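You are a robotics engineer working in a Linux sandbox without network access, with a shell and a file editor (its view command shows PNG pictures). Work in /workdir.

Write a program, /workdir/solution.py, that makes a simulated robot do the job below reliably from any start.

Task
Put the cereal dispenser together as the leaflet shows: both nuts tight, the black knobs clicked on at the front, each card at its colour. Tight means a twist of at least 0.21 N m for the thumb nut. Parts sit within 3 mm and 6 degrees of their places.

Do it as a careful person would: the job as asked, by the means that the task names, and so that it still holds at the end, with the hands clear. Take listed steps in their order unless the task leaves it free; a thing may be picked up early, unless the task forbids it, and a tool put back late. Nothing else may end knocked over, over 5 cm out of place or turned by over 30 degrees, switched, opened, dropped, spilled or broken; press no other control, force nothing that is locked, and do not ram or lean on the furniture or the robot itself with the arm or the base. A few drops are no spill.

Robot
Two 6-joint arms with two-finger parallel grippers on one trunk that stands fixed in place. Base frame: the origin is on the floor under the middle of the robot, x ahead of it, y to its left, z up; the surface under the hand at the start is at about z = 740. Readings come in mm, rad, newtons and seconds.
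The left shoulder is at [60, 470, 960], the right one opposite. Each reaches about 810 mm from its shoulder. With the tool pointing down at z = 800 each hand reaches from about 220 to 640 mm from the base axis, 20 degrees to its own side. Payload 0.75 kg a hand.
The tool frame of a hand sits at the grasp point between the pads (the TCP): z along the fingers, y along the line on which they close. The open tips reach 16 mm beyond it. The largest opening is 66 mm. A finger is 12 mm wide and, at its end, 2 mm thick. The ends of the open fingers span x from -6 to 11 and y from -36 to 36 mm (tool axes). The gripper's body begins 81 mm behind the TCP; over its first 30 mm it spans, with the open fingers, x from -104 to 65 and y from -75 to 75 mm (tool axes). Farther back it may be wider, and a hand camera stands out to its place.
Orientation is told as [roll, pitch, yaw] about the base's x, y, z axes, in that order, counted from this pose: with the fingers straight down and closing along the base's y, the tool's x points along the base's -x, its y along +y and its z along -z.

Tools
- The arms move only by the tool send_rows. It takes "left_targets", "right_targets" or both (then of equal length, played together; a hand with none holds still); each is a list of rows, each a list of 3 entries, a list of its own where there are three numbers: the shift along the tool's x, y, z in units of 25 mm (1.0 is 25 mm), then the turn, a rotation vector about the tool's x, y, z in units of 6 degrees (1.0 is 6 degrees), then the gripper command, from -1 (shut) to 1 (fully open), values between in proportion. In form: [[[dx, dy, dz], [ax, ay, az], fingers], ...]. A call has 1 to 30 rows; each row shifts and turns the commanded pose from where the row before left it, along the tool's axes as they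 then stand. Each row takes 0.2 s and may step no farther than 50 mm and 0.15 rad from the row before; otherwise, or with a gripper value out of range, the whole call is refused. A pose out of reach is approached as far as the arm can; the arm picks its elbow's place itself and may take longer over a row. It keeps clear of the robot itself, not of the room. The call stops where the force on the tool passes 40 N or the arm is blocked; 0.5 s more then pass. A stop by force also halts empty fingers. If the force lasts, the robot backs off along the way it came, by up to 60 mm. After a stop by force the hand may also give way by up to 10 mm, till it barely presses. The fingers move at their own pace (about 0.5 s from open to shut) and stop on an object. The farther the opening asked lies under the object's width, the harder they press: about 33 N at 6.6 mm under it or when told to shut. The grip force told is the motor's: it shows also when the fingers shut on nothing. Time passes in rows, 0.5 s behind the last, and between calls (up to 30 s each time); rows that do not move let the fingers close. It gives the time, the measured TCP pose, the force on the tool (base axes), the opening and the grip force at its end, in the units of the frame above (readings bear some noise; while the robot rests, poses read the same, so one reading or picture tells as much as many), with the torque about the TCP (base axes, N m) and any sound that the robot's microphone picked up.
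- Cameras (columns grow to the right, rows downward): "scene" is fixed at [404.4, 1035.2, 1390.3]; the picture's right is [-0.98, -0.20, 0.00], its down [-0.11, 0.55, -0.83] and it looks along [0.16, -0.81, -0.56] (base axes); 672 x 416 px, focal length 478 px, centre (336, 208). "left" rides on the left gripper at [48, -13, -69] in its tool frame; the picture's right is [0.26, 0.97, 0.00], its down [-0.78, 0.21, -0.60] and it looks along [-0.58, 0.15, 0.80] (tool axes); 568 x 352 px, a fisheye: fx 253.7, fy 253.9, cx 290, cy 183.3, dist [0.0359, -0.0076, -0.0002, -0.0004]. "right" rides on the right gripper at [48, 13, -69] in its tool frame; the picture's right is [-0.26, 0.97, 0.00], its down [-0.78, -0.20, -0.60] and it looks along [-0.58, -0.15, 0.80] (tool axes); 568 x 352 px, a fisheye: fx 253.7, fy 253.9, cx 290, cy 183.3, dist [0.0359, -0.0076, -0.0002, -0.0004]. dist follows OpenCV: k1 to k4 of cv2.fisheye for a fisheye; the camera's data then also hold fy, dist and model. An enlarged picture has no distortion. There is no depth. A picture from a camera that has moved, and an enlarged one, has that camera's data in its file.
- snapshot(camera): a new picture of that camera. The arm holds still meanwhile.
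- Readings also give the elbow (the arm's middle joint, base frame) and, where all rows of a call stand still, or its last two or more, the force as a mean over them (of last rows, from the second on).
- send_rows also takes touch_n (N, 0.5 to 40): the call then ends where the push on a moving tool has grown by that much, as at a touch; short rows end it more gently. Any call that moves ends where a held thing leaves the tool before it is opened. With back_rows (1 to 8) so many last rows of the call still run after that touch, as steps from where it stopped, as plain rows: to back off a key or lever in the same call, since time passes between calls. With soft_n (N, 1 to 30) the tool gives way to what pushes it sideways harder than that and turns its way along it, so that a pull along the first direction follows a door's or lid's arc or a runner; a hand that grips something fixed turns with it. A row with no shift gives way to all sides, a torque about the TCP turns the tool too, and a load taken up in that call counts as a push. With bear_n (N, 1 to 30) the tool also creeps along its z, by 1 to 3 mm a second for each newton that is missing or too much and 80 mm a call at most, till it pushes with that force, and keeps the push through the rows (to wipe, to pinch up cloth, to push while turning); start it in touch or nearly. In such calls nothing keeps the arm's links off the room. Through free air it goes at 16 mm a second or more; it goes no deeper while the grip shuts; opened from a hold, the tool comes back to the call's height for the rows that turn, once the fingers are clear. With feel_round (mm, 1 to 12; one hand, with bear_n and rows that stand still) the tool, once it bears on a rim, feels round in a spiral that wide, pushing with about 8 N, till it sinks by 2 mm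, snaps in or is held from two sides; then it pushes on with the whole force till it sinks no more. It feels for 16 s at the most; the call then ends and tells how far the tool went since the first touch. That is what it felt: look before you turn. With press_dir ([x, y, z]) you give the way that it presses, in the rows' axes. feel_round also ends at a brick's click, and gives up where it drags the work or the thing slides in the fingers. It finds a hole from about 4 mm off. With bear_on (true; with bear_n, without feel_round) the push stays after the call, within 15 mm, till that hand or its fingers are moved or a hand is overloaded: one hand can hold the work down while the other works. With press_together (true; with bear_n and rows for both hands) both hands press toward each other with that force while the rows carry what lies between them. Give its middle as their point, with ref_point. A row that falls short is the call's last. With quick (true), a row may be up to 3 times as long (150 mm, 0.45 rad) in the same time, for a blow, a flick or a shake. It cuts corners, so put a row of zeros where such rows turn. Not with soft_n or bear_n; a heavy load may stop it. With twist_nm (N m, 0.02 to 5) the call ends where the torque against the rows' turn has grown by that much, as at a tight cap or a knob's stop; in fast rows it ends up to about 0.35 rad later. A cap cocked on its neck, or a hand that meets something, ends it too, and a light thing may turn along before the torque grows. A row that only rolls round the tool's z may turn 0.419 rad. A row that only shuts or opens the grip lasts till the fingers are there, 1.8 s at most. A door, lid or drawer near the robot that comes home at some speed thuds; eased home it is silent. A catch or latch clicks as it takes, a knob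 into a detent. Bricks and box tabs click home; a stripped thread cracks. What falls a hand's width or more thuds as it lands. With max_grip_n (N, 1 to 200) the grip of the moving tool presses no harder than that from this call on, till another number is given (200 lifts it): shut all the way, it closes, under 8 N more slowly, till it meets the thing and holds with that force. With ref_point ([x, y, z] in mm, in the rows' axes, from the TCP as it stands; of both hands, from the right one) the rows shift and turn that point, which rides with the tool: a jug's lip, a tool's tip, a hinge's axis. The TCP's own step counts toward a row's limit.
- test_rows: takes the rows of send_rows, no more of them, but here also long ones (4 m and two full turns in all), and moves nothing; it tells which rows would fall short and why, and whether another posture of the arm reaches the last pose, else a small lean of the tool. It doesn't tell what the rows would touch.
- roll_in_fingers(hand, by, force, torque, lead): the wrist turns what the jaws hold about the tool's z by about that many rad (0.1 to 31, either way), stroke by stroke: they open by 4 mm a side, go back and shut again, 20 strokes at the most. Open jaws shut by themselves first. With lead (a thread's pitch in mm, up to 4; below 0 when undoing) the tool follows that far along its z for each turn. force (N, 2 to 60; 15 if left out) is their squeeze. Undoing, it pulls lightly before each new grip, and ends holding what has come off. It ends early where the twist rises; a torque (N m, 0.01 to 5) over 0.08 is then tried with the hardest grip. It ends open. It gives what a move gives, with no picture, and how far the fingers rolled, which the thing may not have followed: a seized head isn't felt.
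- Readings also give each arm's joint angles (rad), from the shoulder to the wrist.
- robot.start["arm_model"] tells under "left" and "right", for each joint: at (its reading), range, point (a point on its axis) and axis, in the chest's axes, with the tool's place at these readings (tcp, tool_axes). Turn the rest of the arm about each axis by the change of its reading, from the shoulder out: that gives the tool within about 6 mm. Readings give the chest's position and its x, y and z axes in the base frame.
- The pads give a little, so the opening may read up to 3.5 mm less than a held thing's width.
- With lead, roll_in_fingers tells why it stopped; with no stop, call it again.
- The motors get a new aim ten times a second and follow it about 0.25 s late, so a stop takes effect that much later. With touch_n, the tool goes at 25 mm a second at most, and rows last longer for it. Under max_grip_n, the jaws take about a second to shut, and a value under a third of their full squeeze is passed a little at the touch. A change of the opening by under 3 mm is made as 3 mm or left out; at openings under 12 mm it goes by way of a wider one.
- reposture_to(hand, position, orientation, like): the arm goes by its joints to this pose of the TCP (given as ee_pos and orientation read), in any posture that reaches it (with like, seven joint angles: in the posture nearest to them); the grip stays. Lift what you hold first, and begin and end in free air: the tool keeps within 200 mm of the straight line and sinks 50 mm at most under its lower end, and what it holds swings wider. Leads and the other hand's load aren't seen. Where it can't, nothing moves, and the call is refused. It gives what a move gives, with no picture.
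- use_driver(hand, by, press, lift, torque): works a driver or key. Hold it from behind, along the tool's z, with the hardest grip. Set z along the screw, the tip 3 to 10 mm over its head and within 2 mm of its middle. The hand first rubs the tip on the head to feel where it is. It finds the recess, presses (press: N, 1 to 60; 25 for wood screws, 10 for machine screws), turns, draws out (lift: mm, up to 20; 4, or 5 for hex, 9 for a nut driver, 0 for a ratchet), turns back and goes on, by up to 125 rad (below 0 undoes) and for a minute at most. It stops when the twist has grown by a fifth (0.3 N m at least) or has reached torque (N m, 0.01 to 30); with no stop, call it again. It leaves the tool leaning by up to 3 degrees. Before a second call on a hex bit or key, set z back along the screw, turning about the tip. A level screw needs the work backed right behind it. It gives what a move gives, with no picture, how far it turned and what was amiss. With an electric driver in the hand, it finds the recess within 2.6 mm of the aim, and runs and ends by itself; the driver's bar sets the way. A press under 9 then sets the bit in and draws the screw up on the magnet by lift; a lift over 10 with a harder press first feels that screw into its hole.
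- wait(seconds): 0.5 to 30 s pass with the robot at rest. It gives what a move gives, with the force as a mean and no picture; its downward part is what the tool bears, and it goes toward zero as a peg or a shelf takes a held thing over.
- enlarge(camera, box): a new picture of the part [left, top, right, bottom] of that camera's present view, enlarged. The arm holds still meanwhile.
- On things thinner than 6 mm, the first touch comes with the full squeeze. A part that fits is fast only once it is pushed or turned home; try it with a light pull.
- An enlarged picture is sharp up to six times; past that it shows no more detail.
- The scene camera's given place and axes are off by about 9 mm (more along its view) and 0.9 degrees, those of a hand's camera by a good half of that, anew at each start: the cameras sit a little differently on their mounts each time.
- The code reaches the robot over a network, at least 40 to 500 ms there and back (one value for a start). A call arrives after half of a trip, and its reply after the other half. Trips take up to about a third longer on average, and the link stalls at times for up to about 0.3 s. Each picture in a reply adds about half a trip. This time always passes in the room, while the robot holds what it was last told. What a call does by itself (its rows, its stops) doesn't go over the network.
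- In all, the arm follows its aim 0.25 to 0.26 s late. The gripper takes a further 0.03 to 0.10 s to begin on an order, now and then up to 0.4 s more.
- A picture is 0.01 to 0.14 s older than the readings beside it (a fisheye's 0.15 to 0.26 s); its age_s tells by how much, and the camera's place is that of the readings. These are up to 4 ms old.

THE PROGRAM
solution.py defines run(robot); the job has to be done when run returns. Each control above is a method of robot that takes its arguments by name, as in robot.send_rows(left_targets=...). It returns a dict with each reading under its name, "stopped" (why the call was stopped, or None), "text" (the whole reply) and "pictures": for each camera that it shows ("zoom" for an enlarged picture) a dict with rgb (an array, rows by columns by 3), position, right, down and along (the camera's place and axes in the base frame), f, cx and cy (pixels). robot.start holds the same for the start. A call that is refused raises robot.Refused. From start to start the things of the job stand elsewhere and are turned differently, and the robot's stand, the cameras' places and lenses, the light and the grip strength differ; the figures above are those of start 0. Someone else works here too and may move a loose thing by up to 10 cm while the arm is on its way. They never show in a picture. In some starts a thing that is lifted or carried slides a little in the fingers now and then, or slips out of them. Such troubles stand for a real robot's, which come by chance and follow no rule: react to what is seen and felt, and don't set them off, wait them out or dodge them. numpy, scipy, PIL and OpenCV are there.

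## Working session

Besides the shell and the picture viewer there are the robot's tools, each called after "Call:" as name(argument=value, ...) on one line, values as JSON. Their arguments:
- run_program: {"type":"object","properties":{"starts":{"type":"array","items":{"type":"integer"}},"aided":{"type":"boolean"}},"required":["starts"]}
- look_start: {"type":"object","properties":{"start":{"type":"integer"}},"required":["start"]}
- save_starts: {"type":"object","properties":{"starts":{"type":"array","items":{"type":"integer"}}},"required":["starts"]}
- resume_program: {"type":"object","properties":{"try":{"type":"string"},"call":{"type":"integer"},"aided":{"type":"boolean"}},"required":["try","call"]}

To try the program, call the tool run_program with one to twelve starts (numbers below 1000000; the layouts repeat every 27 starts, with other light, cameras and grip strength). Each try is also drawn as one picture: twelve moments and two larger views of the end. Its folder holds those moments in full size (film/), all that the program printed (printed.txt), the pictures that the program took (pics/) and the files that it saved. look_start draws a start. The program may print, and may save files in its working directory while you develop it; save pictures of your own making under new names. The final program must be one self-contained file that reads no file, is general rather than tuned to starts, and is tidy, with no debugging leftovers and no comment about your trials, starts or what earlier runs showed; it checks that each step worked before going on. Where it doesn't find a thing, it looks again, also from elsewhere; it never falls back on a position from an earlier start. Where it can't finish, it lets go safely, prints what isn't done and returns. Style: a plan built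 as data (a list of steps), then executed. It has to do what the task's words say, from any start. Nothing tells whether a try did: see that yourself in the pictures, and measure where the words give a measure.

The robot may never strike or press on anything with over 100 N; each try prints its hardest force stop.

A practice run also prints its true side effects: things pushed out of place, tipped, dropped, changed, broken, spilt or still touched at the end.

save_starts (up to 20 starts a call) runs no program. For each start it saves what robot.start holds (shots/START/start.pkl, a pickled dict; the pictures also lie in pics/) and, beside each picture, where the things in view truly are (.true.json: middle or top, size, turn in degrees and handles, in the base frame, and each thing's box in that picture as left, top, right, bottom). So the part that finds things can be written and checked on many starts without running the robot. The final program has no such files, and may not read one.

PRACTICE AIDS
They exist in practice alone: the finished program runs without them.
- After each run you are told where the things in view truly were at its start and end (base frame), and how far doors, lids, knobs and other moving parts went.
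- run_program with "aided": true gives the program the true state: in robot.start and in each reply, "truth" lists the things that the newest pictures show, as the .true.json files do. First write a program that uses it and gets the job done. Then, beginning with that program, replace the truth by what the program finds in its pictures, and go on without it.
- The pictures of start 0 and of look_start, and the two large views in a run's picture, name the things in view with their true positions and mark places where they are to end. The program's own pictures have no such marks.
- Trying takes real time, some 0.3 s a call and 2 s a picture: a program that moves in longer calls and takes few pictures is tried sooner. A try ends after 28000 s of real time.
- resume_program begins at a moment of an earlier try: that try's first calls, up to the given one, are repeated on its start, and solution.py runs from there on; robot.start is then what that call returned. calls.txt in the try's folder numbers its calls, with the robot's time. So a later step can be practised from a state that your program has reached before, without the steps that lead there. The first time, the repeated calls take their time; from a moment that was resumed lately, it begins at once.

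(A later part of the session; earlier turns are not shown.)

```bash
cd /workdir && cat src/g_room.py src/h_looks.py
```

```text
# ------------------------------------------------------------------------------------------------
# Clearance and travel. The room is a map of heights, so the way straight up from a clear pose is clear.
# ------------------------------------------------------------------------------------------------

LEEWAY = 55.0       # what the arms keep between them
TALLEST = 98.0      # of the loose things, any of which may have been moved unseen


class Trouble(Exception):
    """A step went wrong in a way that trying it again may mend."""


class Grid:
    """Square cells over all of the table."""
    CORNER, EXTENT = np.array([0.0, -900.0]), np.array([1080.0, 1800.0])

    def __init__(self, cell):
        self.cell, self.size = cell, np.rint(self.EXTENT / cell).astype(int)

    def cells(self, points):
        return np.clip(np.rint((points[..., :2] - self.CORNER) / self.cell).astype(np.int32), 0, self.size - 1)

    def read(self, image, points):
        cells = self.cells(points)
        return image[..., cells[..., 0], cells[..., 1]]

    def paint(self, image, points, value):
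        """Fill the points' convex hull."""
        return cv2.fillConvexPoly(image, cv2.convexHull(self.cells(points)[:, ::-1].astype(np.int32)), value)


class Room:
    GRID = Grid(3.0)

    def __init__(self, w, arm, touched=(), gone=(), alone=False):
        """The room as this arm finds it, or would without the other. Its fingers may meet the touched things."""
        self.arm, self.other = arm, []
        other = w.other(arm)
        if not alone:
            self.expect(other, other.q)
        gone = [*gone, arm.held, other.held]
        self.loose = cv2.dilate(self.heights(w.bodies(gone)), cv2.getStructuringElement(cv2.MORPH_ELLIPSE, (9, 9)))
        self.tight = cv2.dilate(self.heights(w.bodies([*gone, *touched])), np.ones((3, 3), np.uint8))

    def expect(self, other, q):
        """Also keep clear of the other arm at these joint readings."""
        self.other += other.bodies(q, other.width)
        if other.held:
            self.other.append((other.held.kind.shape, other.tool(q) @ other.held.local))

    def heights(self, bodies):
        top = np.full(self.GRID.size, TABLE, np.float32)
        for hull in sorted((apply(T, h) for shape, T in bodies for h in shape.hulls), key=lambda h: h[:, 2].max()):
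            self.GRID.paint(top, hull, float(hull[:, 2].max()))
        top[:50] = TABLE + 90       # the robot's own stand
        return top

    def above(self, heights, points):
        return float((points[:, 2] - self.GRID.read(heights, points)).min())

    def points(self, q, width):
        """Points on the fingers, on the palm and forearm, and on the load."""
        jaws, palm, _, _, forearm = self.arm.bodies(q, width)
        held = self.arm.held
        return (apply(jaws[1], jaws[0].skin(7)), np.vstack([apply(T, shape.skin(22)) for shape, T in (palm, forearm)]),
                apply(jaws[1] @ held.local, held.kind.shape.skin(14)) if held else np.zeros((0, 3)))

    def leeway(self, q, width):
        """How far the arm is from the other one, at least; up to 100."""
        fingers, rest, load = self.points(q, width)
        points = np.vstack([fingers[::4], rest, load])
        distances = [100.0]
        for shape, T in self.other:
            near = points[norm(points - apply(T, shape.middle), axis=1) < shape.radius + 100]
            distances += [float(shape.distance(apply(inv(T), near)).min())] if len(near) else []
        return min(distances)

    def clear(self, q, width, travelling=False):
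        """Whether the arm is clear of the things; when travelling, well clear, with its load."""
        fingers, rest, load = self.points(q, width)
        if travelling:
            points = np.vstack([rest, fingers[::2], load])
            return points[:, 2].min() >= TABLE + TALLEST + 10 and self.above(self.loose, points) >= 16
        return self.above(self.tight, fingers) >= 0.5 and self.above(self.loose, rest) >= 4

    def passable(self, a, b, width, leeway):
        count = 2 + int(np.abs((b - a) * [1, 1, 1, 0.5, 0.5, 0.35]).max() / 0.035)
        path = [a + (b - a) * k / (count - 1) for k in sorted(range(count), key=lambda k: (k % 4 != 2, k))]
        return all(self.clear(q, width, True) and self.leeway(q, width) >= leeway for q in path)


def rising(arm, q, height):
    """Joint readings on the way up from q; where the arm can't go straight up, the hand draws back too."""
    path, T = [q], arm.tool(q)
    inward = unit((arm.shoulder - T[:3, 3]) * [1, 1, 0])
    for _ in range(round(height / 15)):
        for back in (0, 5, 12, 25):
            step = arm.solve(shifted(T, 15 * UP + back * inward))
            if step is not None and np.abs(step - path[-1]).max() < 0.5:
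                break
        else:
            step = path[-1] - [0, 0.03, 0, 0, 0, 0]
        path.append(step)
        T = arm.tool(step)
    return path


def route(w, arm, goal, width, leeway=LEEWAY):
    """A clear way for the arm to the goal's joint readings: up, across and down."""
    room = Room(w, arm)
    if room.leeway(goal, width) < leeway:
        return None
    leeway = min(leeway, room.leeway(arm.q, width)) - 4
    ends = [rising(arm, q, 330) for q in (arm.q, goal)]
    lowest = [next((k for k, q in enumerate(path) if room.clear(q, width, True)), None) for path in ends]
    if None in lowest:
        return None
    home = arm.solve(parked(arm))
    for extra, detour in itertools.product((0, 2, 4, 7, 10, 14, 19), (False, True)):
        up, down = (path[:max(k, min(k + extra, extra + 2)) + 1] for path, k in zip(ends, lowest))
        across = [up[-1], down[-1]]
        if detour:
            if extra < 7:
                continue
            across[1:1] = [np.r_[q[0], home[1:3], q[3:]] for q in across]
        if (all(room.passable(a, b, width, leeway) for a, b in zip(across, across[1:]))
                and all(room.leeway(q, width) >= leeway for q in up + down)):
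            return up[1:] + across[1:-1] + down[::-1]
    return None


def parked(arm):
    return pose((300, arm.shoulder[1], 1050), aimed(0))


def move(arm, path, speed, **how):
    """Follow the path, and raise Trouble if the robot stops short."""
    if path is None:
        raise Trouble("a pose is out of reach")
    stopped = arm.follow(path, speed, **how)
    if stopped:
        raise Trouble(f"the {arm.side} arm stopped: {stopped}")


def travel(w, arm, T, opening=None, leeway=LEEWAY):
    """Take the tool to T over all things, sending the other arm out of the way if need be."""
    goal = arm.solve(T)
    if goal is None:
        raise Trouble("a pose is out of reach")
    if np.abs(goal - arm.q).max() < 0.02 and opening in (None, arm.opening):
        return
    width = max(arm.width, opening or 0)
    if arm.lost:
        room, path = Room(w, arm), rising(arm, arm.q, 330)
        free = next((k for k, q in enumerate(path) if room.clear(q, width, True)), 4)
        move(arm, path[1:free + 3], 100, learn=False)
        arm.restate()
    path = route(w, arm, goal, width, leeway)
    other = w.other(arm)
    if path is None and apart(other.T, parked(other))[0] > 30 and apart(T, parked(arm))[0] > 1:
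        travel(w, other, parked(other))
        path = route(w, arm, goal, width, leeway)
    if path is None:
        raise Trouble("no clear way was found")
    if opening is not None and opening != arm.opening and len(path) > 5 and arm.T[2, 3] < TABLE + 290:
        move(arm, path[:4], 200, learn=False)
        path = path[4:]
    move(arm, path, 220 if arm.held else 300, opening=opening)


def make_room(w, arm, path):
    """Send the other arm away if it is near where this one is to go."""
    room, other = Room(w, arm), w.other(arm)
    if min(room.leeway(q, WIDE) for q in path) < LEEWAY:
        travel(w, other, parked(other))


def slide(arm, T, speed=60.0, **how):
    """Take the tool straight to T."""
    move(arm, arm.line(arm.q, T), speed, **how)


def gazing(arm, eye, point):
    """The tool's pose at which its camera is at the eye and has the point in the clear."""
    ray = np.asarray(point, float) - eye
    R = aimed(math.atan2(ray[1], ray[0]) + 8 * DEG * arm.sign, angle_between(ray, -UP) - 17 * DEG)
    return pose(eye - R @ arm.camera.local[:3, 3], R)
# ------------------------------------------------------------------------------------------------
# Looking: pictures, the first survey of the table, and finding things again.
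# ------------------------------------------------------------------------------------------------

WHOLE_TABLE = (200, 840, -720, 660)
# Where a hand looks from in the survey: x, y toward its own side of the parts, yaw, tilt, roll.
FIRST_LOOKS = [(310, 90, 0, 12, 0), (400, 190, -70, 8, 0)]
MORE_LOOKS = [(470, 130, -15, 22, 15), (470, 380, 5, 18, -15), (270, 360, 5, 5, 0), (520, 270, -145, 8, 0)]
SPARE_LOOKS = [(330, 230, -30, 20, 10), (430, 480, -60, 10, 0), (400, 250, 60, 10, 0), (520, 300, -10, 30, 0)]
SURVEY_HEIGHT = 1030
# Where a hand watches the other's work from: back toward the robot, toward its own side, and up.
WATCHING = [(190, 60, 130), (190, 140, 140), (170, 230, 150), (170, 300, 170), (150, 300, 230), (120, 380, 200), (180, 380, 120), (60, 400, 260)]


def snap(w, arm=None):
    name = arm.side if arm else "scene"
    return w.view(w.robot.snapshot(camera=name)["pictures"][name], arm)


def zoom(w, arm, point, radius):
    """A view of the surroundings of the point, by the arm's camera or the scene's; None if it is hidden."""
    name = arm.side if arm else "scene"
    plain = w.view(w.robot.start["pictures"][name], arm)
    around = point + 0.5 * radius * np.vstack([np.eye(3), -np.eye(3)])
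    if plain.sees(around).sum() < 2:
        return snap(w, arm) if arm else None
    half = max(1.15 * radius * plain.f / norm(point - plain.T[:3, 3]), 48 if arm else 35)
    if half > 150:
        return snap(w, arm)
    size = np.rint(2 * half * np.array([1 if arm else plain.width / plain.height, 1]))
    corner = np.clip(np.rint(plain.project(point) - size / 2), 0, [plain.width, plain.height] - size)
    box = [int(v) for v in (*corner, *(corner + size))]
    return w.view(w.robot.enlarge(camera=name, box=box)["pictures"]["zoom"], arm)


def panorama(w):
    """The scene camera's view of the whole table, pieced together from enlargements."""
    plain = snap(w)
    tile, scale = np.array([252, 156]), 8 / 3
    uv = plain.project(list(itertools.product(np.linspace(*WHOLE_TABLE[:2], 20), np.linspace(-660, 560, 30), [780])))
    uv = uv[plain.inside(uv)]
    rgb = cv2.resize(plain.rgb, None, fx=scale, fy=scale, interpolation=cv2.INTER_CUBIC)
    first = uv.min(0) // 3 * 3
    for cell in np.unique((uv - first) // tile, axis=0):
        corner = np.minimum(first + cell * tile, ([plain.width, plain.height] - tile) // 3 * 3)
        picture = w.robot.enlarge(camera="scene", box=[int(v) for v in (*corner, *(corner + tile))])["pictures"]["zoom"]
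        (u, v), (rows, columns) = np.rint(corner * scale).astype(int), picture["rgb"].shape[:2]
        patch = rgb[v:v + rows, u:u + columns]
        patch[:] = np.clip(picture["rgb"] * (patch.mean((0, 1)) / picture["rgb"].mean((0, 1))), 0, 255)
    return w.view(dict(picture, rgb=rgb, cx=picture["cx"] + u, cy=picture["cy"] + v))


def gauge_mount(w, arm):
    """Learn from the fingers' edges how the camera sits on the hand."""
    view = w.view(w.robot.enlarge(camera=arm.side, box=[170, 90, 410, 330])["pictures"]["zoom"], arm)
    view.blinds = []
    fingers = Thing(Kind("fingers", finger_edges(arm.width), 0, 1))
    fingers.parent = arm
    found = w.sight(view, [fingers], 0.6, 0.1, starts=96)
    note("fingers", arm.side, round(found.match, 2), arm.camera.local[:3, 3].round(1))  #dbg
    return found.match >= 0.6


def judge(w, views, kind, T, but=(), slack=3.0):
    """How well such a thing, standing at about T, matches the views, and its best pose."""
    pivot, others = T[:3, 3], w.bodies(but)
    cov = spread(T, (slack, slack, 0.7), (0.2, 0.2, 70 * slack / kind.shape.radius if kind.period else 0), pivot)
    found = fit(views, [(kind.shape, T)], pivot, cov, others, most=250, starts=8)
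    return found.match * min(1.0, found.count / 70), right_way_round(views, kind, found.move @ T, others)


def right_way_round(views, kind, T, others):
    """T, or T turned to the pose that looks nearly the same, whichever shows the marks better."""
    if not kind.shape.marks:
        return T
    poses = T, T @ (pose((0, 2 * PADDLES, 0), rz(math.pi)) if kind is WHEEL else pose(R=rz(math.pi / 2)))
    matches = [fit(views, [(kind.shape.marks_alone, P)], P[:3, 3], spread(P, 0.4, 0.3, P[:3, 3]), others,
                   most=120, starts=2).match for P in poses]
    note("way round", kind.name, np.round(matches, 2), level=2)  #dbg
    return poses[int(matches[1] > matches[0] + 0.02)]


def taken_up(w, kind, T, but=()):
    """Whether another known thing stands where such a thing at T would."""
    return any(gap(kind.footprint(T), thing.footprint) < -8 for thing in w.things
               if thing not in but and thing.parent not in w.arms)


def candidates(w, floor, kind, count, but=()):
    """Likely poses of such a thing where no other stands, as (match, pose), best first."""
    found = []
    for score, T in floor.search(kind, count + 3):
        if len(found) < count and not taken_up(w, kind, T, but):
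            match, T = judge(w, floor.views, kind, T, but, 1.5 * floor.cell)
            found.append((match + score, match, T))
    found.sort(key=lambda c: -c[0])
    note("candidates", kind.name, *[f"{c[0] - c[1]:.2f}/{c[1]:.2f}@{c[2][:2, 3].round()}" for c in found], level=2)  #dbg
    return [c[1:] for c in found]


def discover(w, views, kinds, least, cell):
    """Add the things of these kinds that the views show and that aren't known yet."""
    floor = Floor([w.recall(view) for view in views], WHOLE_TABLE, cell, [thing.body for thing in w.of(LEAFLET)])
    for kind in kinds:
        if len(w.of(kind)) == kind.count:
            continue
        for match, T in candidates(w, floor, kind, kind.count + 2):
            if match >= least * kind.plain and len(w.of(kind)) < kind.count and not taken_up(w, kind, T):
                thing = w.rest(Thing(kind), T, 20, 4)
                w.anchor(max(views, key=lambda view: len(view.edge_points([thing.body], (), 700)[0])), thing, T)
                for view in views:
                    w.sight(view, [thing], 0.8 * least * kind.plain, most=300, starts=8)


def discover_leaflet(w, views):
    """Add the leaflet, which stands behind the parts and faces the robot, if the views show it."""
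    best = 0.0, None
    for _, T in Floor([w.recall(view) for view in views], (560, 840, -640, 640), 4.0).search(LEAFLET, 12):
        if not taken_up(w, LEAFLET, T):
            cov = spread(T, (35, 6, 1), (0.2, 0.2, 1.5), T[:3, 3])
            found = fit(views, [(LEAFLET.shape, T)], T[:3, 3], cov, w.bodies(), most=200, starts=16)
            best = max(best, (found.match, found.move @ T), key=lambda c: c[0])
    note("leaflet", round(best[0], 2), None if best[1] is None else best[1][:2, 3])  #dbg
    if best[0] >= 0.33:
        w.rest(Thing(LEAFLET), best[1], 3, 1)


def spot_bridge(view):
    """The bridge's best match in a view whose pose is still uncertain, and its pose there."""
    best = 0.0, None
    for _, T in Floor([view], (240, 640, -420, 420), 4.0).search(BRIDGE, 4):
        pivot = T[:3, 3]
        ray = unit(pivot - view.T[:3, 3])
        cov = spread(T, (9, 5, 1), (4, 4, 2.5), pivot) + np.pad(np.outer(ray, ray) * 18 ** 2, (0, 3))
        found = fit([view], [(BRIDGE.shape, T)], pivot, cov, starts=40)
        if found.match > best[0] and found.count > 170:
            best = found.match, found.move @ T
    return best


def register(w, view):
    """Lay a view onto the known things, then learn from each of them. Tells whether that worked."""
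    things = [thing for thing in w.things if thing.kind not in (LEAFLET, HOPPER)]
    found = w.sight(view, things, 0.45, 1.5, starts=64)
    note("register", round(found.match, 2), found.count, level=2)  #dbg
    if found.match < 0.45 or found.count < 60:
        return False
    for thing in things:
        w.sight(view, [thing], 0.42, most=300, starts=8)
    return True


def survey_look(w, arm, middle, look, opening=WIDE):
    """A view from one of the survey's poses, or from as near to it as the arm reaches."""
    x, y, yaw, tilt, roll = look
    side = -arm.sign
    T = pose((x, middle + y * side, SURVEY_HEIGHT), aimed(yaw * side * DEG, tilt * DEG) @ rx(roll * side * DEG))
    inward = (parked(arm)[:3, 3] - T[:3, 3]) / 12
    T = next(shifted(T, k * inward) for k in range(13) if k == 12 or arm.solve(shifted(T, (k - 1) * inward)) is not None)
    travel(w, arm, T, opening)
    return snap(w, arm)


def find_bearings(w, arm):
    """Look from one place after another till the bridge is seen. Gives that view and the others."""
    views = []
    for look in FIRST_LOOKS + SPARE_LOOKS + MORE_LOOKS:
        views.append(survey_look(w, arm, 0, look))
        if len(views) == 1 or not w.gauged[arm.side]:
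            w.gauged[arm.side] = gauge_mount(w, arm)
        match, T = spot_bridge(w.recall(views[-1]))
        note("bridge", arm.side, round(match, 2))  #dbg
        if match >= 0.66:
            bridge = (w.of(BRIDGE) or [w.rest(Thing(BRIDGE), T, 60, 15)])[0]
            w.anchor(views[-1], bridge, min(BRIDGE.variants(T), key=lambda P: apart(P, bridge.T)[1]))
            w.sight(views[-1], [bridge])
            return views[-1], views[:-1]
    raise Trouble("the bridge was not seen")


def recalibrate(w, views):
    """Learn everything anew from the views, now that the errors are roughly known. Gives those that fit."""
    for arm in w.arms:
        arm.nudge(np.r_[np.zeros(6), -arm.errors[6:]])
        w.admit(arm, np.r_[[0.8 * DEG] * 6, ARM_DOUBT[6:]])
    w.admit(w.scene, doubts(10, 0.6))
    for thing in w.things:
        w.rest(thing, thing.T, 3, 1)
    return [view for view in views if register(w, view)]


def survey(w):
    """Find all things, and with them the errors of the arms and the cameras."""
    w.reset()
    for arm in sorted(w.arms, key=lambda arm: arm.sign):
        travel(w, arm, parked(arm), WIDE)
    placed, others = [], [panorama(w)]
    for arm in w.arms:
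        first, earlier = find_bearings(w, arm)
        placed.append(first)
        others += earlier + [survey_look(w, arm, w.of(BRIDGE)[0].T[1, 3], look) for look in FIRST_LOOKS[1:] + MORE_LOOKS]
        travel(w, arm, parked(arm), 24)
        gauge_mount(w, arm)
    others = others[1:] + others[:1]
    for least in (0.55, 0.48):
        discover(w, placed, (STAND, LID, CHUTE, FULL_RACK, WHEEL), least, 3.0)
        placed += [view for view in others if view not in placed and register(w, view)]
    discover(w, placed, (STAND, PAN, LID, CHUTE, FULL_RACK, WHEEL), 0.4, 3.0)
    placed = recalibrate(w, placed + [view for view in others if view not in placed])
    for look in [None] + SPARE_LOOKS:
        for arm in w.arms if look else ():
            view = survey_look(w, arm, w.of(BRIDGE)[0].T[1, 3], look)
            placed += [view] if register(w, view) else []
            travel(w, arm, parked(arm))
        if not w.of(LEAFLET):
            discover_leaflet(w, placed)
        discover(w, placed, KIT, 0.34, 2.0)
        missing = [kind.name for kind in (*KIT, LEAFLET) if len(w.of(kind)) < kind.count]
        if not missing:
            break
    else:
        raise Trouble("not found: " + ", ".join(missing))
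    w.table = surely_table(w)
    unpack_rack(w)
    dump_views(w, placed)  #dbg


def surely_table(w):
    """The corners of the rectangle round all things, square to the leaflet and so to the table."""
    R = w.of(LEAFLET)[0].T[:2, :2]
    corners = np.vstack([thing.footprint for thing in w.things]) @ R
    low, high = corners.min(0), corners.max(0)
    return rect(*(high - low) / 2, 0, *(high + low) / 2)[:, :2] @ R.T


def unpack_rack(w):
    """From now on, take the rack and the two cards in it as three things."""
    rack = w.of(FULL_RACK)[0]
    rack.kind = RACK
    w.rest(rack, min(RACK.variants(rack.T), key=lambda T: -T[0, 1]), 1.5, 1.5)
    for k in (-1, 1):
        card = Thing(CARD)
        w.put(card, rack, rack.T @ pose((0, 24 * k, 5)), (0.6, 0.4, 0.2), (1, 0.2, 0.5))
        w.things.append(card)


def colour_of(w, views, thing, points):
    """The colour at these points of the thing, over all views that show them."""
    seen = [w.recall(view).colour(apply(thing.T, points), thing.body, w.bodies([thing])) for view in views if view]
    seen = [colour for colour in seen if colour is not None]
    return np.median(seen, 0) if seen else None


def observe(w, things, point, radius, cameras, **effort):
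    """Learn where the things are from these arms' cameras (None: the scene's). Gives how well each matched."""
    views = [view for view in (zoom(w, arm, point, radius) for arm in cameras) if view]
    keep_case(w, things, views)  #dbg
    matches = [locate(w, thing, views, **effort) for thing in things]
    dump_views(w, views, things[0].kind.name)  #dbg
    return matches, views


def locate(w, thing, views, **effort):
    """Fit the thing to all the views at once, then learn from each. Gives how well it matched."""
    pivot, least = thing.middle, 0.33 * thing.kind.plain
    cov, H = w.doubt(thing, thing.parent, pivot)
    floor = doubts(0.8, 0.8 / thing.kind.shape.radius / DEG)
    together = fit([w.recall(view) for view in views], [thing.body], pivot, 1.5 * cov + np.diag(floor ** 2),
                   w.bodies([thing]), most=400, **effort)
    if together.match >= least and together.count >= 20:
        w.learn(H, together, 2 * floor)
    fits = [w.sight(view, [thing], least, starts=8) for view in views]
    note("see", thing.kind.name, f"all {together.match:.2f} {together.firm:.2f} {(twist_of(together.move, pivot) * [1, 1, 1, 57, 57, 57]).round(1)}", *[f"{view_name(w, v)} {f.match:.2f} {f.firm:.2f}/{f.count} {(twist_of(f.move, pivot) * [1, 1, 1, 57, 57, 57]).round(1)}" for v, f in zip(views, fits)], level=2)  #dbg
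    return sum(found.firm * found.count for found in fits) / (10 + sum(found.count for found in fits)) / thing.kind.plain


def watch(w, arm, point, busy=None):
    """Take a free hand to where its camera sees the point, clear of where the other is to be. Tells if it could."""
    room = Room(w, arm, alone=busy is None)
    if busy is not None:
        room.expect(w.other(arm), busy)
    for back, aside, up in WATCHING:
        T = gazing(arm, point + (-back, -aside * arm.sign, up), point)
        q = arm.solve(T)
        if q is not None and room.clear(q, WIDE, True) and room.leeway(q, WIDE) > LEEWAY + 10:
            if busy is None or route(w, arm, q, WIDE):
                travel(w, arm, T, WIDE)
                return True
    return False


def find_again(w, thing, near):
    """Search for a thing that isn't where it was, from more and more places."""
    kind, views = thing.kind, []
    near = np.array([near[0], near[1], TABLE + 10])
    arm = min(w.arms, key=lambda arm: norm(arm.shoulder - near) + 1000 * bool(arm.held))
    outward = math.atan2(*(near - arm.shoulder)[1::-1])
    for reach, turn in ((150, 0), (170, 0.9), (220, -0.9), (600, 0)):
        for back in (130, 200, 270, 340):
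            T = gazing(arm, near + rz(outward + turn) @ [-back, 0, 0] + 300 * UP, near)
            if arm.solve(T) is not None:
                with contextlib.suppress(Trouble):
                    travel(w, arm, T, None if arm.held else WIDE)
                    views.append(snap(w, arm))
                break
        views += [view for view in [zoom(w, None, near, reach) if reach < 300 else panorama(w)] if view]
        window = np.clip(np.repeat(near[:2], 2) + reach * np.array([-1, 1, -1, 1]), *np.reshape(WHOLE_TABLE, (2, 2)).T.repeat(2, 1))
        floor = Floor([w.recall(view) for view in views], window, 2.0, [t.body for t in w.of(LEAFLET)])
        for match, T in candidates(w, floor, kind, 3, [thing, *w.riding(thing)])[:1]:
            if match >= 0.38 * kind.plain:
                w.rest(thing, T, 2, 2)
                for view in views:
                    w.sight(view, [thing], 0.33 * kind.plain)
                note("found again", kind.name, T[:2, 3].round(), round(match, 2))  #dbg
                return
    raise Trouble(f"the {kind.name} was not found again")
```

```bash
cd /workdir && cat src/i_grips.py src/j_moves.py
```

```text
# ------------------------------------------------------------------------------------------------
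# Grips and seats, and the choice of a hand and a grip that serve both to take a part and to put it.
# ------------------------------------------------------------------------------------------------

PAD = np.array([2.0, 0.0, 10.0])        # where the pads press, in the tool's frame
CENTRED = PAD * [0, 1, 1]               # the same on the axis that the wrist rolls about
QUARTERS = np.arange(4) * math.pi / 2
ALL_ROUND = np.arange(24) * math.pi / 12
TILTS = (0, 10, 20, 30, 40, 50, 60, 70, -15, -30)


@dataclass(eq=False)
class Grip:
    pose: np.ndarray        # the tool in the frame of the thing, once it is held
    before: np.ndarray      # the same before the fingers close; they turn a light thing to suit them
    width: float
    opening: float
    lift: float             # how far the hand has to rise to be well over the thing
    tilt: float
    cost: float


def pinches(kind, point, yaws, width, opening, tilts=TILTS, skews=(0,), cost=0.0, pad=PAD):
    """Grips at a point of the thing, leaning in these directions, that the fingers can come down to."""
    for yaw, tilt, skew_by in itertools.product(yaws, tilts, skews):
        held, before = (pose(point - R @ pad, R) for R in (aimed(yaw + s * DEG, tilt * DEG) for s in (0, skew_by)))
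        fingers = apply(before, jaws_shape(opening).skin(7))
        fingers = fingers[fingers[:, 2] < kind.shape.bounds[1][2]]
        if all(kind.shape.distance(fingers + up * UP).min() > 1 for up in (0, 10, 25)):
            lift = kind.shape.bounds[1][2] - fingers[:, 2].min() + 25
            yield Grip(held, before, width, opening, lift, tilt,
                       cost + (tilt / 35) ** 2 + 0.4 * (tilt < 0) + abs(skew_by) / 6)


def wall_pinches(kind, half, z, offsets, cost):
    for yaw, side, offset in itertools.product(QUARTERS, (-1, 1), offsets):
        yield from pinches(kind, rz(yaw) @ [offset, side * half, z], [yaw], 3, 24, skews=(0, -12, 12, -24, 24),
                           cost=cost + abs(offset) / 20)


@functools.lru_cache(None)
def grips(kind):
    lengthwise, crosswise = QUARTERS[::2], QUARTERS[1::2]
    ways = {
        STAND: [pinches(kind, (k * POST, AXIS, z), ALL_ROUND, 18, 48, tilts, pad=PAD / 2 - (0, 0, 1))
                for k in (-1, 1) for z, tilts in ((40, (40, 50)), (60, (60, 70)))],
        PAN: [pinches(kind, (0, 0, 14.5), lengthwise, 55, WIDE)],
        BRIDGE: [pinches(kind, (0, 0, 9), lengthwise, 59, WIDE)],
        CARD: [pinches(kind, (0, 0, 32), lengthwise, 4, 20)],
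        NUT: [pinches(kind, (0, 0, 10.5), ALL_ROUND, 28, 44, (0, 20, 40), pad=CENTRED)],
        CHUTE: [pinches(kind, (0, 0, 62), crosswise, 58, WIDE), pinches(kind, (0, 0, 42), lengthwise, 58, WIDE, cost=0.5),
                wall_pinches(kind, 27.5, 76, (0, 13), 1.5)],
        WHEEL: [pinches(kind, (0, PADDLES, 37.5), crosswise, 24.6, 34)],
        KNOB: [pinches(kind, (0, 0, 14), ALL_ROUND, 32.4, 48, (0, 15, 30, 45), pad=CENTRED)],
        HOPPER: [wall_pinches(kind, 46.5, 88, (0, -18), 0.0)],
        LID: [pinches(kind, (0, 0, 25), ALL_ROUND, 23.6, 40, pad=CENTRED)],
    }
    found = [grip for way in ways[kind] for grip in way]
    return [grip for grip in found if not (kind is CHUTE and grip.width < 5 and abs(apply(grip.pose, PAD)[0]) < 10)]


@dataclass(eq=False)
class Seat:
    base: Thing | None      # what the part sits on; None for the table
    local: np.ndarray       # where, in the frame of the base
    depth: float = 0.0      # how far out of its seat the part is when it first meets the base
    play: float = 1.0

    @property
    def T(self):
        return self.local if self.base is None else self.base.T @ self.local

    def turned(self, turn):
        return Seat(self.base, self.local @ pose(R=rz(turn)), self.depth, self.play)

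    def variants(self, kind):
        period = kind.period or math.pi / 6
        return [self.turned(k * period) for k in range(round(2 * math.pi / period))]

    def out(self, by):
        """The part's pose when it is that far out of its seat."""
        return self.T @ pose((0, 0, by))


def strain(arm, poses, room=None, opening=WIDE):
    """How awkward it is for the arm to take these poses in turn; None if it can't, or has no room at the first."""
    path = []
    for T in poses:
        path.append(arm.solve(T))
        if path[-1] is None or np.abs(path[-1] - path[max(0, len(path) - 2)]).max() > 0.9:
            return None
    if room and not room.clear(path[0], opening):
        return None
    path = np.abs(path)
    excess = np.maximum(0, [0.95 - path[:, 2].min(), 0.6 - path[:, 4].min(), path[:, [3, 5]].max() - 2.4])
    return float((excess ** 2).sum() / 0.12 + 0.3 * path[0, 5])


def taking(arm, T, grip, room=None):
    """The strain of taking a thing that stands at T."""
    heights = 0, -5, grip.lift / 2, grip.lift + 8
    return strain(arm, (shifted(T @ grip.before, up * UP) for up in heights), room, grip.opening)


def putting(arm, seat, grip, room=None):
    """The strain of putting a thing into its seat, and of drawing the hand away."""
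    lift = max(seat.depth + 22, grip.lift)
    return strain(arm, (seat.out(by) @ grip.pose for by in (0, -6, lift / 2, lift + 8)), room, grip.opening)


def cheapest(ways):
    return sorted(ways, key=lambda way: way[0])


def holds(w, thing):
    """The ways of taking the thing where it is, as (cost, arm, grip), cheapest first."""
    if thing.parent in w.arms:
        return [(0.0, thing.parent, thing.grip)]
    rooms = {arm: Room(w, arm, touched=[thing, thing.seat and thing.seat.base], alone=True) for arm in w.arms}
    return cheapest((grip.cost + cost, arm, grip) for arm in w.arms for grip in grips(thing.kind)
                    if (cost := taking(arm, thing.T, grip, rooms[arm])) is not None)


def seating_ways(w, thing, ways, seat):
    """Those of these holds that also serve the seat, as (cost, arm, grip, seat), cheapest first."""
    rooms = {arm: Room(w, arm, [seat.base], [thing], True) for arm in w.arms}
    ways = [way for way in ways if thing.kind is not NUT or not way[2].tilt]
    return cheapest((cost + more, arm, grip, variant) for variant in seat.variants(thing.kind) for cost, arm, grip in ways
                    if (more := putting(arm, variant, grip, rooms[arm])) is not None)


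def free_places(w, thing, keep_out):
    """Poses on the table, clear of the other things and of these polygons, with how roomy they are."""
    grid = Grid(4.0)
    table, free = grid.paint(np.zeros(grid.size, np.uint8), w.table, 1), np.ones(grid.size, np.uint8)
    for polygon in [t.footprint for t in w.things if t is not thing and t.parent not in w.arms] + list(keep_out):
        grid.paint(free, polygon, 0)
    clearance = cv2.distanceTransform(free, cv2.DIST_L2, 3) * grid.cell * table
    corners = thing.kind.footprint(np.eye(4))
    rim = np.vstack([np.linspace(a, b, 12) for a, b in zip(corners, np.roll(corners, 1, 0))])
    centres = np.mgrid[240:700:16, -680:680:16].reshape(2, -1).T
    places = []
    for yaw in ALL_ROUND:
        room = grid.read(clearance, centres[:, None] + np.vstack([rim, rim / 2]) @ rz(yaw)[:2, :2].T).min(1)
        places += [(float(r), *centre, yaw) for centre, r in zip(centres[room >= 14], room[room >= 14])]
    return np.reshape(places, (-1, 4))


def way_aside(w, thing, ways, keep_out=(), seat=None):
    """A hold and a free place on the table from which the thing is easy to take, as (cost, arm, grip, seat).

    With a seat, the thing has to be easy to take there in a grip that serves the seat."""
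    rooms = {arm: Room(w, arm, gone=[thing], alone=True) for arm in w.arms}
    onward = seat and seating_ways(w, thing, [(g.cost, arm, g) for arm in w.arms for g in grips(thing.kind) if g.cost < 2], seat)
    places = free_places(w, thing, keep_out)
    reach = np.min([norm(places[:, 1:3] - arm.shoulder[:2], axis=1) for arm in w.arms], 0)
    costs = (norm(places[:, 1:3] - thing.T[:2, 3], axis=1) / 300 + np.maximum(0, 50 - places[:, 0]) / 15
             + np.maximum(0, np.abs(reach - 420) - 110) / 40)
    found = []
    for k in np.argsort(costs + 1.5 * np.random.default_rng(0).random(len(costs)))[:1500]:
        spot = Seat(None, on_table(*places[k, 1:]))
        there = next(((cost + more, arm, grip) for cost, arm, grip in ways[:30]
                      if (more := putting(arm, spot, grip, rooms[arm])) is not None), None)
        if there:
            again = next((cost + more for cost, arm, grip, _ in onward[:40]
                          if (more := taking(arm, spot.T, grip, rooms[arm])) is not None), None) if seat else 0
            if again is not None:
                found.append((costs[k] + there[0] + again, *there[1:], spot))
        if len(found) >= 40:
            break
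    return cheapest(found)[0] if found else None
# ------------------------------------------------------------------------------------------------
# Taking and putting.
# ------------------------------------------------------------------------------------------------

SEEN = 0.33         # the match from which a thing counts as seen where it is believed to be


class Moved(Trouble):
    """A thing was not where it was believed to be, and has been found again."""


def pad_pose(arm):
    return arm.T @ pose(PAD)


def approach(w, arm, thing, grip):
    """Come over the thing, make sure of where it is, come down round it and close the fingers."""
    make_room(w, arm, [arm.solve(thing.T @ grip.before)])
    travel(w, arm, shifted(thing.T @ grip.before, grip.lift * UP), grip.opening)
    anchor = thing.parent if thing.kind is CARD and thing.parent else thing
    if anchor.parent is None:
        w.loosen(anchor, 1.5 * ON_TABLE[0], 80 / anchor.kind.shape.radius * ON_TABLE[1])
    point = apply(thing.T, (apply(grip.pose, PAD)[0] / 2, 0, 10)) if thing.kind is STAND else thing.middle
    matches, views = observe(w, list(dict.fromkeys([anchor, thing])), point, thing.kind.shape.radius + 10, [arm, None])
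    if matches[0] < SEEN:
        find_again(w, anchor, anchor.middle)
        raise Moved(f"the {anchor.kind.name} has been moved")
    if thing.kind.shape.marks and thing.parent is None:
        T = right_way_round([w.recall(view) for view in views], thing.kind, thing.T, w.bodies([thing]))
        if apart(T, thing.T)[1] > 1:
            w.rest(thing, T, 1, 1)
            raise Moved(f"the {thing.kind.name} stands the other way round")
    T = thing.T @ grip.before
    slide(arm, shifted(T, (grip.lift - 19) * UP), 80)
    arm.settle(shifted(T, (grip.lift - 19) * UP), 1.2, tries=2)
    slide(arm, shifted(T, 1.5 * UP), 50, learn=False)
    if arm.T[2, 3] - T[2, 3] > 6.5:
        raise Trouble(f"the fingers didn't get down round the {thing.kind.name}")
    miss = arm.settle(T, 0.8, PAD, tries=2)
    width = arm.grip(0)
    note("gripped", thing.kind.name, arm.side, "tilt", grip.tilt, "miss", round(miss, 1), "width", width, "of", grip.width, arm.squeeze)  #dbg
    if not holding(arm, grip):
        raise Trouble(f"the fingers missed the {thing.kind.name}")


def holding(arm, grip):
    return max(0.8, grip.width - 5.5) < arm.width < grip.width + 3.5


def take(w, arm, thing, grip):
    """Take the thing and lift it out of where it is."""
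    if arm.held is thing:
        return
    approach(w, arm, thing, grip)
    depth = thing.seat.depth if thing.seat else 11 * (thing.kind is CARD)
    w.put(thing, arm, arm.T @ inv(grip.pose), 0.2, 0.2)
    w.loosen(thing, (1.2, 0.4, 1.2), (1.5, 2, 1.5 + apart(grip.pose, grip.before)[1] / DEG / 4), pad_pose(arm))
    arm.held, thing.grip, thing.seat = thing, grip, None
    slide(arm, shifted(arm.T, (depth + 25) * UP), 50, learn=False)
    check_hold(w, arm, [arm, None])


def check_hold(w, arm, cameras, also=(), point=None, radius=None):
    """Make sure that the thing is in the fingers, and see how it sits there."""
    thing = arm.held
    if not holding(arm, thing.grip):
        raise Trouble(f"the {thing.kind.name} has slipped out")
    w.loosen(thing, (1.5, 0.1, 1.5), (0.7, 3.5, 0.7), pad_pose(arm))
    point, radius = (thing.middle, thing.kind.shape.radius + 5) if point is None else (point, radius)
    matches, _ = observe(w, [*also, thing], point, radius, cameras)
    note("in hand", thing.kind.name, (twist_of(thing.local @ thing.grip.pose, PAD) * [1, 1, 1, 57, 57, 57]).round(1), np.round(matches, 2))  #dbg
    return matches


def let_go(w, arm, seat):
    """Open the fingers, believe the thing to be in the seat, and draw the hand away."""
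    thing = arm.held
    arm.grip(thing.grip.opening)
    arm.held = None
    if seat.base is None:
        w.rest(thing, thing.T, 1.5, 2)
    else:
        w.put(thing, seat.base, seat.T, (0.7 * seat.play, 0.7 * seat.play, 0.3), (0.4, 0.4, 40 * seat.play / thing.kind.shape.radius))
        thing.seat = seat
    slide(arm, shifted(arm.T, thing.grip.lift * seat.T[:3, 2]), 70, learn=False)


def set_down(w, arm, spot):
    """Stand the thing in the hand on the table."""
    thing = arm.held
    make_room(w, arm, [arm.solve(spot.T @ thing.grip.pose)])
    travel(w, arm, spot.out(22) @ inv(thing.local))
    check_hold(w, arm, [arm])
    slide(arm, spot.out(6) @ inv(thing.local), 60)
    slide(arm, spot.out(-1.5) @ inv(thing.local), 25, learn=False)
    let_go(w, arm, spot)
    observe(w, [thing], thing.middle, thing.kind.shape.radius + 10, [arm, None])


def offset(thing, seat):
    """How the thing stands to its seat: a twist in the seat's axes."""
    return twist_of(inv(seat.T) @ thing.T, np.zeros(3))


def check_fit(w, arm, seat, cameras):
    """See how the thing in the hand stands to its seat."""
    thing, stand = arm.held, w.of(STAND)[0]
    w.loosen(stand, 0.5 * ON_TABLE[0], 0.2 * ON_TABLE[1])
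    point = apply(seat.out(seat.depth), thing.kind.shape.middle * [1, 1, 0.3])
    matches = check_hold(w, arm, cameras, list(dict.fromkeys([stand, seat.base])), point, thing.kind.shape.radius + 25)
    if matches[0] < 0.25:
        find_again(w, stand, stand.middle)
        raise Moved("the stand has been moved")
    note("check fit", thing.kind.name, (offset(thing, seat) * [1, 1, 1, 57, 57, 57]).round(2))  #dbg
    return offset(thing, seat)


def holding_at(thing, seat, out, aside=(0, 0)):
    """The tool's pose at which the thing in it is that far out of its seat and aside."""
    return seat.out(out) @ pose((*aside, 0)) @ inv(thing.local)


def line_up(w, arm, seat, cameras, out):
    """Hold the thing that far out of its seat, as exactly in line with it as the cameras can tell."""
    for _ in range(3):
        check_fit(w, arm, seat, cameras)
        T = holding_at(arm.held, seat, out)
        length, turn = apart(arm.T, T)
        if length < 5 and turn < 1.5 * DEG:
            break
        slide(arm, T, 40)


def sink(arm, seat, aside):
    """Lower the thing onto its seat, and on into it if it enters. Tells how far out of its seat it ends."""
    thing, entered = arm.held, seat.depth - min(3.5, 0.65 * seat.depth)
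    for _ in range(2):
        arm.lower(offset(thing, seat)[2] - entered + 2.5)
        note("lowered", (offset(thing, seat) * [1, 1, 1, 57, 57, 57]).round(2), arm.force)  #dbg
        if offset(thing, seat)[2] < entered:
            break
    else:
        return offset(thing, seat)[2]
    aside, held_up = offset(thing, seat)[:2] / 2, 0
    while held_up < 2:
        before = offset(thing, seat)[2]
        aim = max(-3, before - 7)
        slide(arm, holding_at(thing, seat, aim - 2 * held_up, aside), 25, learn=False)
        note("sink", round(aim, 1), (offset(thing, seat) * [1, 1, 1, 57, 57, 57]).round(2), arm.force)  #dbg
        if offset(thing, seat)[2] < 0.5:
            break
        held_up = held_up + 1 if offset(thing, seat)[2] > before - 1.5 else 0
    return offset(thing, seat)[2]


def is_seated(thing, seat):
    miss = offset(thing, seat)
    return miss[2] < min(3.0, 0.5 * seat.depth) and norm(miss[:2]) < 3.5 and angle_between(thing.T[:3, 2], seat.T[:3, 2]) < 3 * DEG


def spots(count, spacing=0.6):
    """Points that spread evenly and ever farther round the origin."""
    return [spacing * math.sqrt(k) * np.array([math.cos(2.4 * k), math.sin(2.4 * k)]) for k in range(count)]


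def poise(arm, seat, spot):
    thing = arm.held
    miss = arm.poise(holding_at(thing, seat, seat.depth, spot), thing.local[:3, 3],
                     thing.kind.shape.bounds[1][:2].max() if thing.kind.period else 5)
    note("poised", spot, round(miss, 1), (offset(thing, seat) * [1, 1, 1, 57, 57, 57]).round(2))  #dbg


def peck(w, arm, seat, cameras):
    """Bring the thing down on spots ever farther round its seat, till it goes in."""
    thing = arm.held
    for k, spot in enumerate(spots(18)):
        if k % 3 == 0:
            line_up(w, arm, seat, cameras, seat.depth + 5)
        poise(arm, seat, spot)
        if sink(arm, seat, spot) < min(5, 0.7 * seat.depth):
            check_fit(w, arm, seat, cameras)
            if is_seated(thing, seat):
                return
        out = offset(thing, seat)[2]
        if out < seat.depth - 6:
            slide(arm, holding_at(thing, seat, seat.depth + 5, offset(thing, seat)[:2]), 25, learn=False)
        else:
            arm.lower(out - seat.depth - 5, learn=True)
    raise Trouble(f"the {thing.kind.name} didn't go into its place")


def bring_over(w, arm, seat):
    """Carry the thing in the hand over its seat, and have the other hand watch. Gives the cameras to look with."""
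    thing = arm.held
    travel(w, arm, holding_at(thing, seat, seat.depth + 18))
    watching = watch(w, w.other(arm), seat.out(seat.depth)[:3, 3], arm.solve(seat.T @ thing.grip.pose))
    return [arm, None] + [w.other(arm)] * watching


def insert(w, arm, seat):
    """Put the thing in the hand into its seat."""
    thing = arm.held
    cameras = bring_over(w, arm, seat)
    peck(w, arm, seat, cameras)
    let_go(w, arm, seat)
    w.loosen(thing, 1.5, 60 / thing.kind.shape.radius)
    matches, _ = observe(w, [thing], thing.middle, thing.kind.shape.radius + 10, cameras)
    note("placed", thing.kind.name, (offset(thing, seat) * [1, 1, 1, 57, 57, 57]).round(2), np.round(matches, 2))  #dbg
    w.put(thing, seat.base, blend(seat.T, thing.T, 0.5), (0.7 * seat.play, 0.7 * seat.play, 0.3), (0.4, 0.4, 40 * seat.play / thing.kind.shape.radius))


def fetch(w, thing, seat):
    """Get the thing into a hand in a grip that serves the seat, by way of the table if need be."""
    for _ in range(3):
        ways = holds(w, thing)
        if not ways:
            raise Trouble(f"the {thing.kind.name} is out of reach")
        direct = next(iter(seating_ways(w, thing, ways[:120], seat)), None)
        aside = None if direct and (direct[0] < 5 or thing.kind is CARD) else way_aside(w, thing, ways, seat=seat)
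        note("ways", thing.kind.name, len(ways), *[way and (round(way[0], 1), way[1].side, way[2].tilt, way[3].T[:2, 3].round()) for way in (direct, aside)])  #dbg
        if direct and (aside is None or direct[0] < aside[0] + 0.5):
            _, arm, grip, seat = direct
            take(w, arm, thing, grip)
            return arm, seat
        if aside is None:
            break
        take(w, aside[1], thing, aside[2])
        set_down(w, aside[1], aside[3])
    raise Trouble(f"no grip on the {thing.kind.name} serves its place")
```

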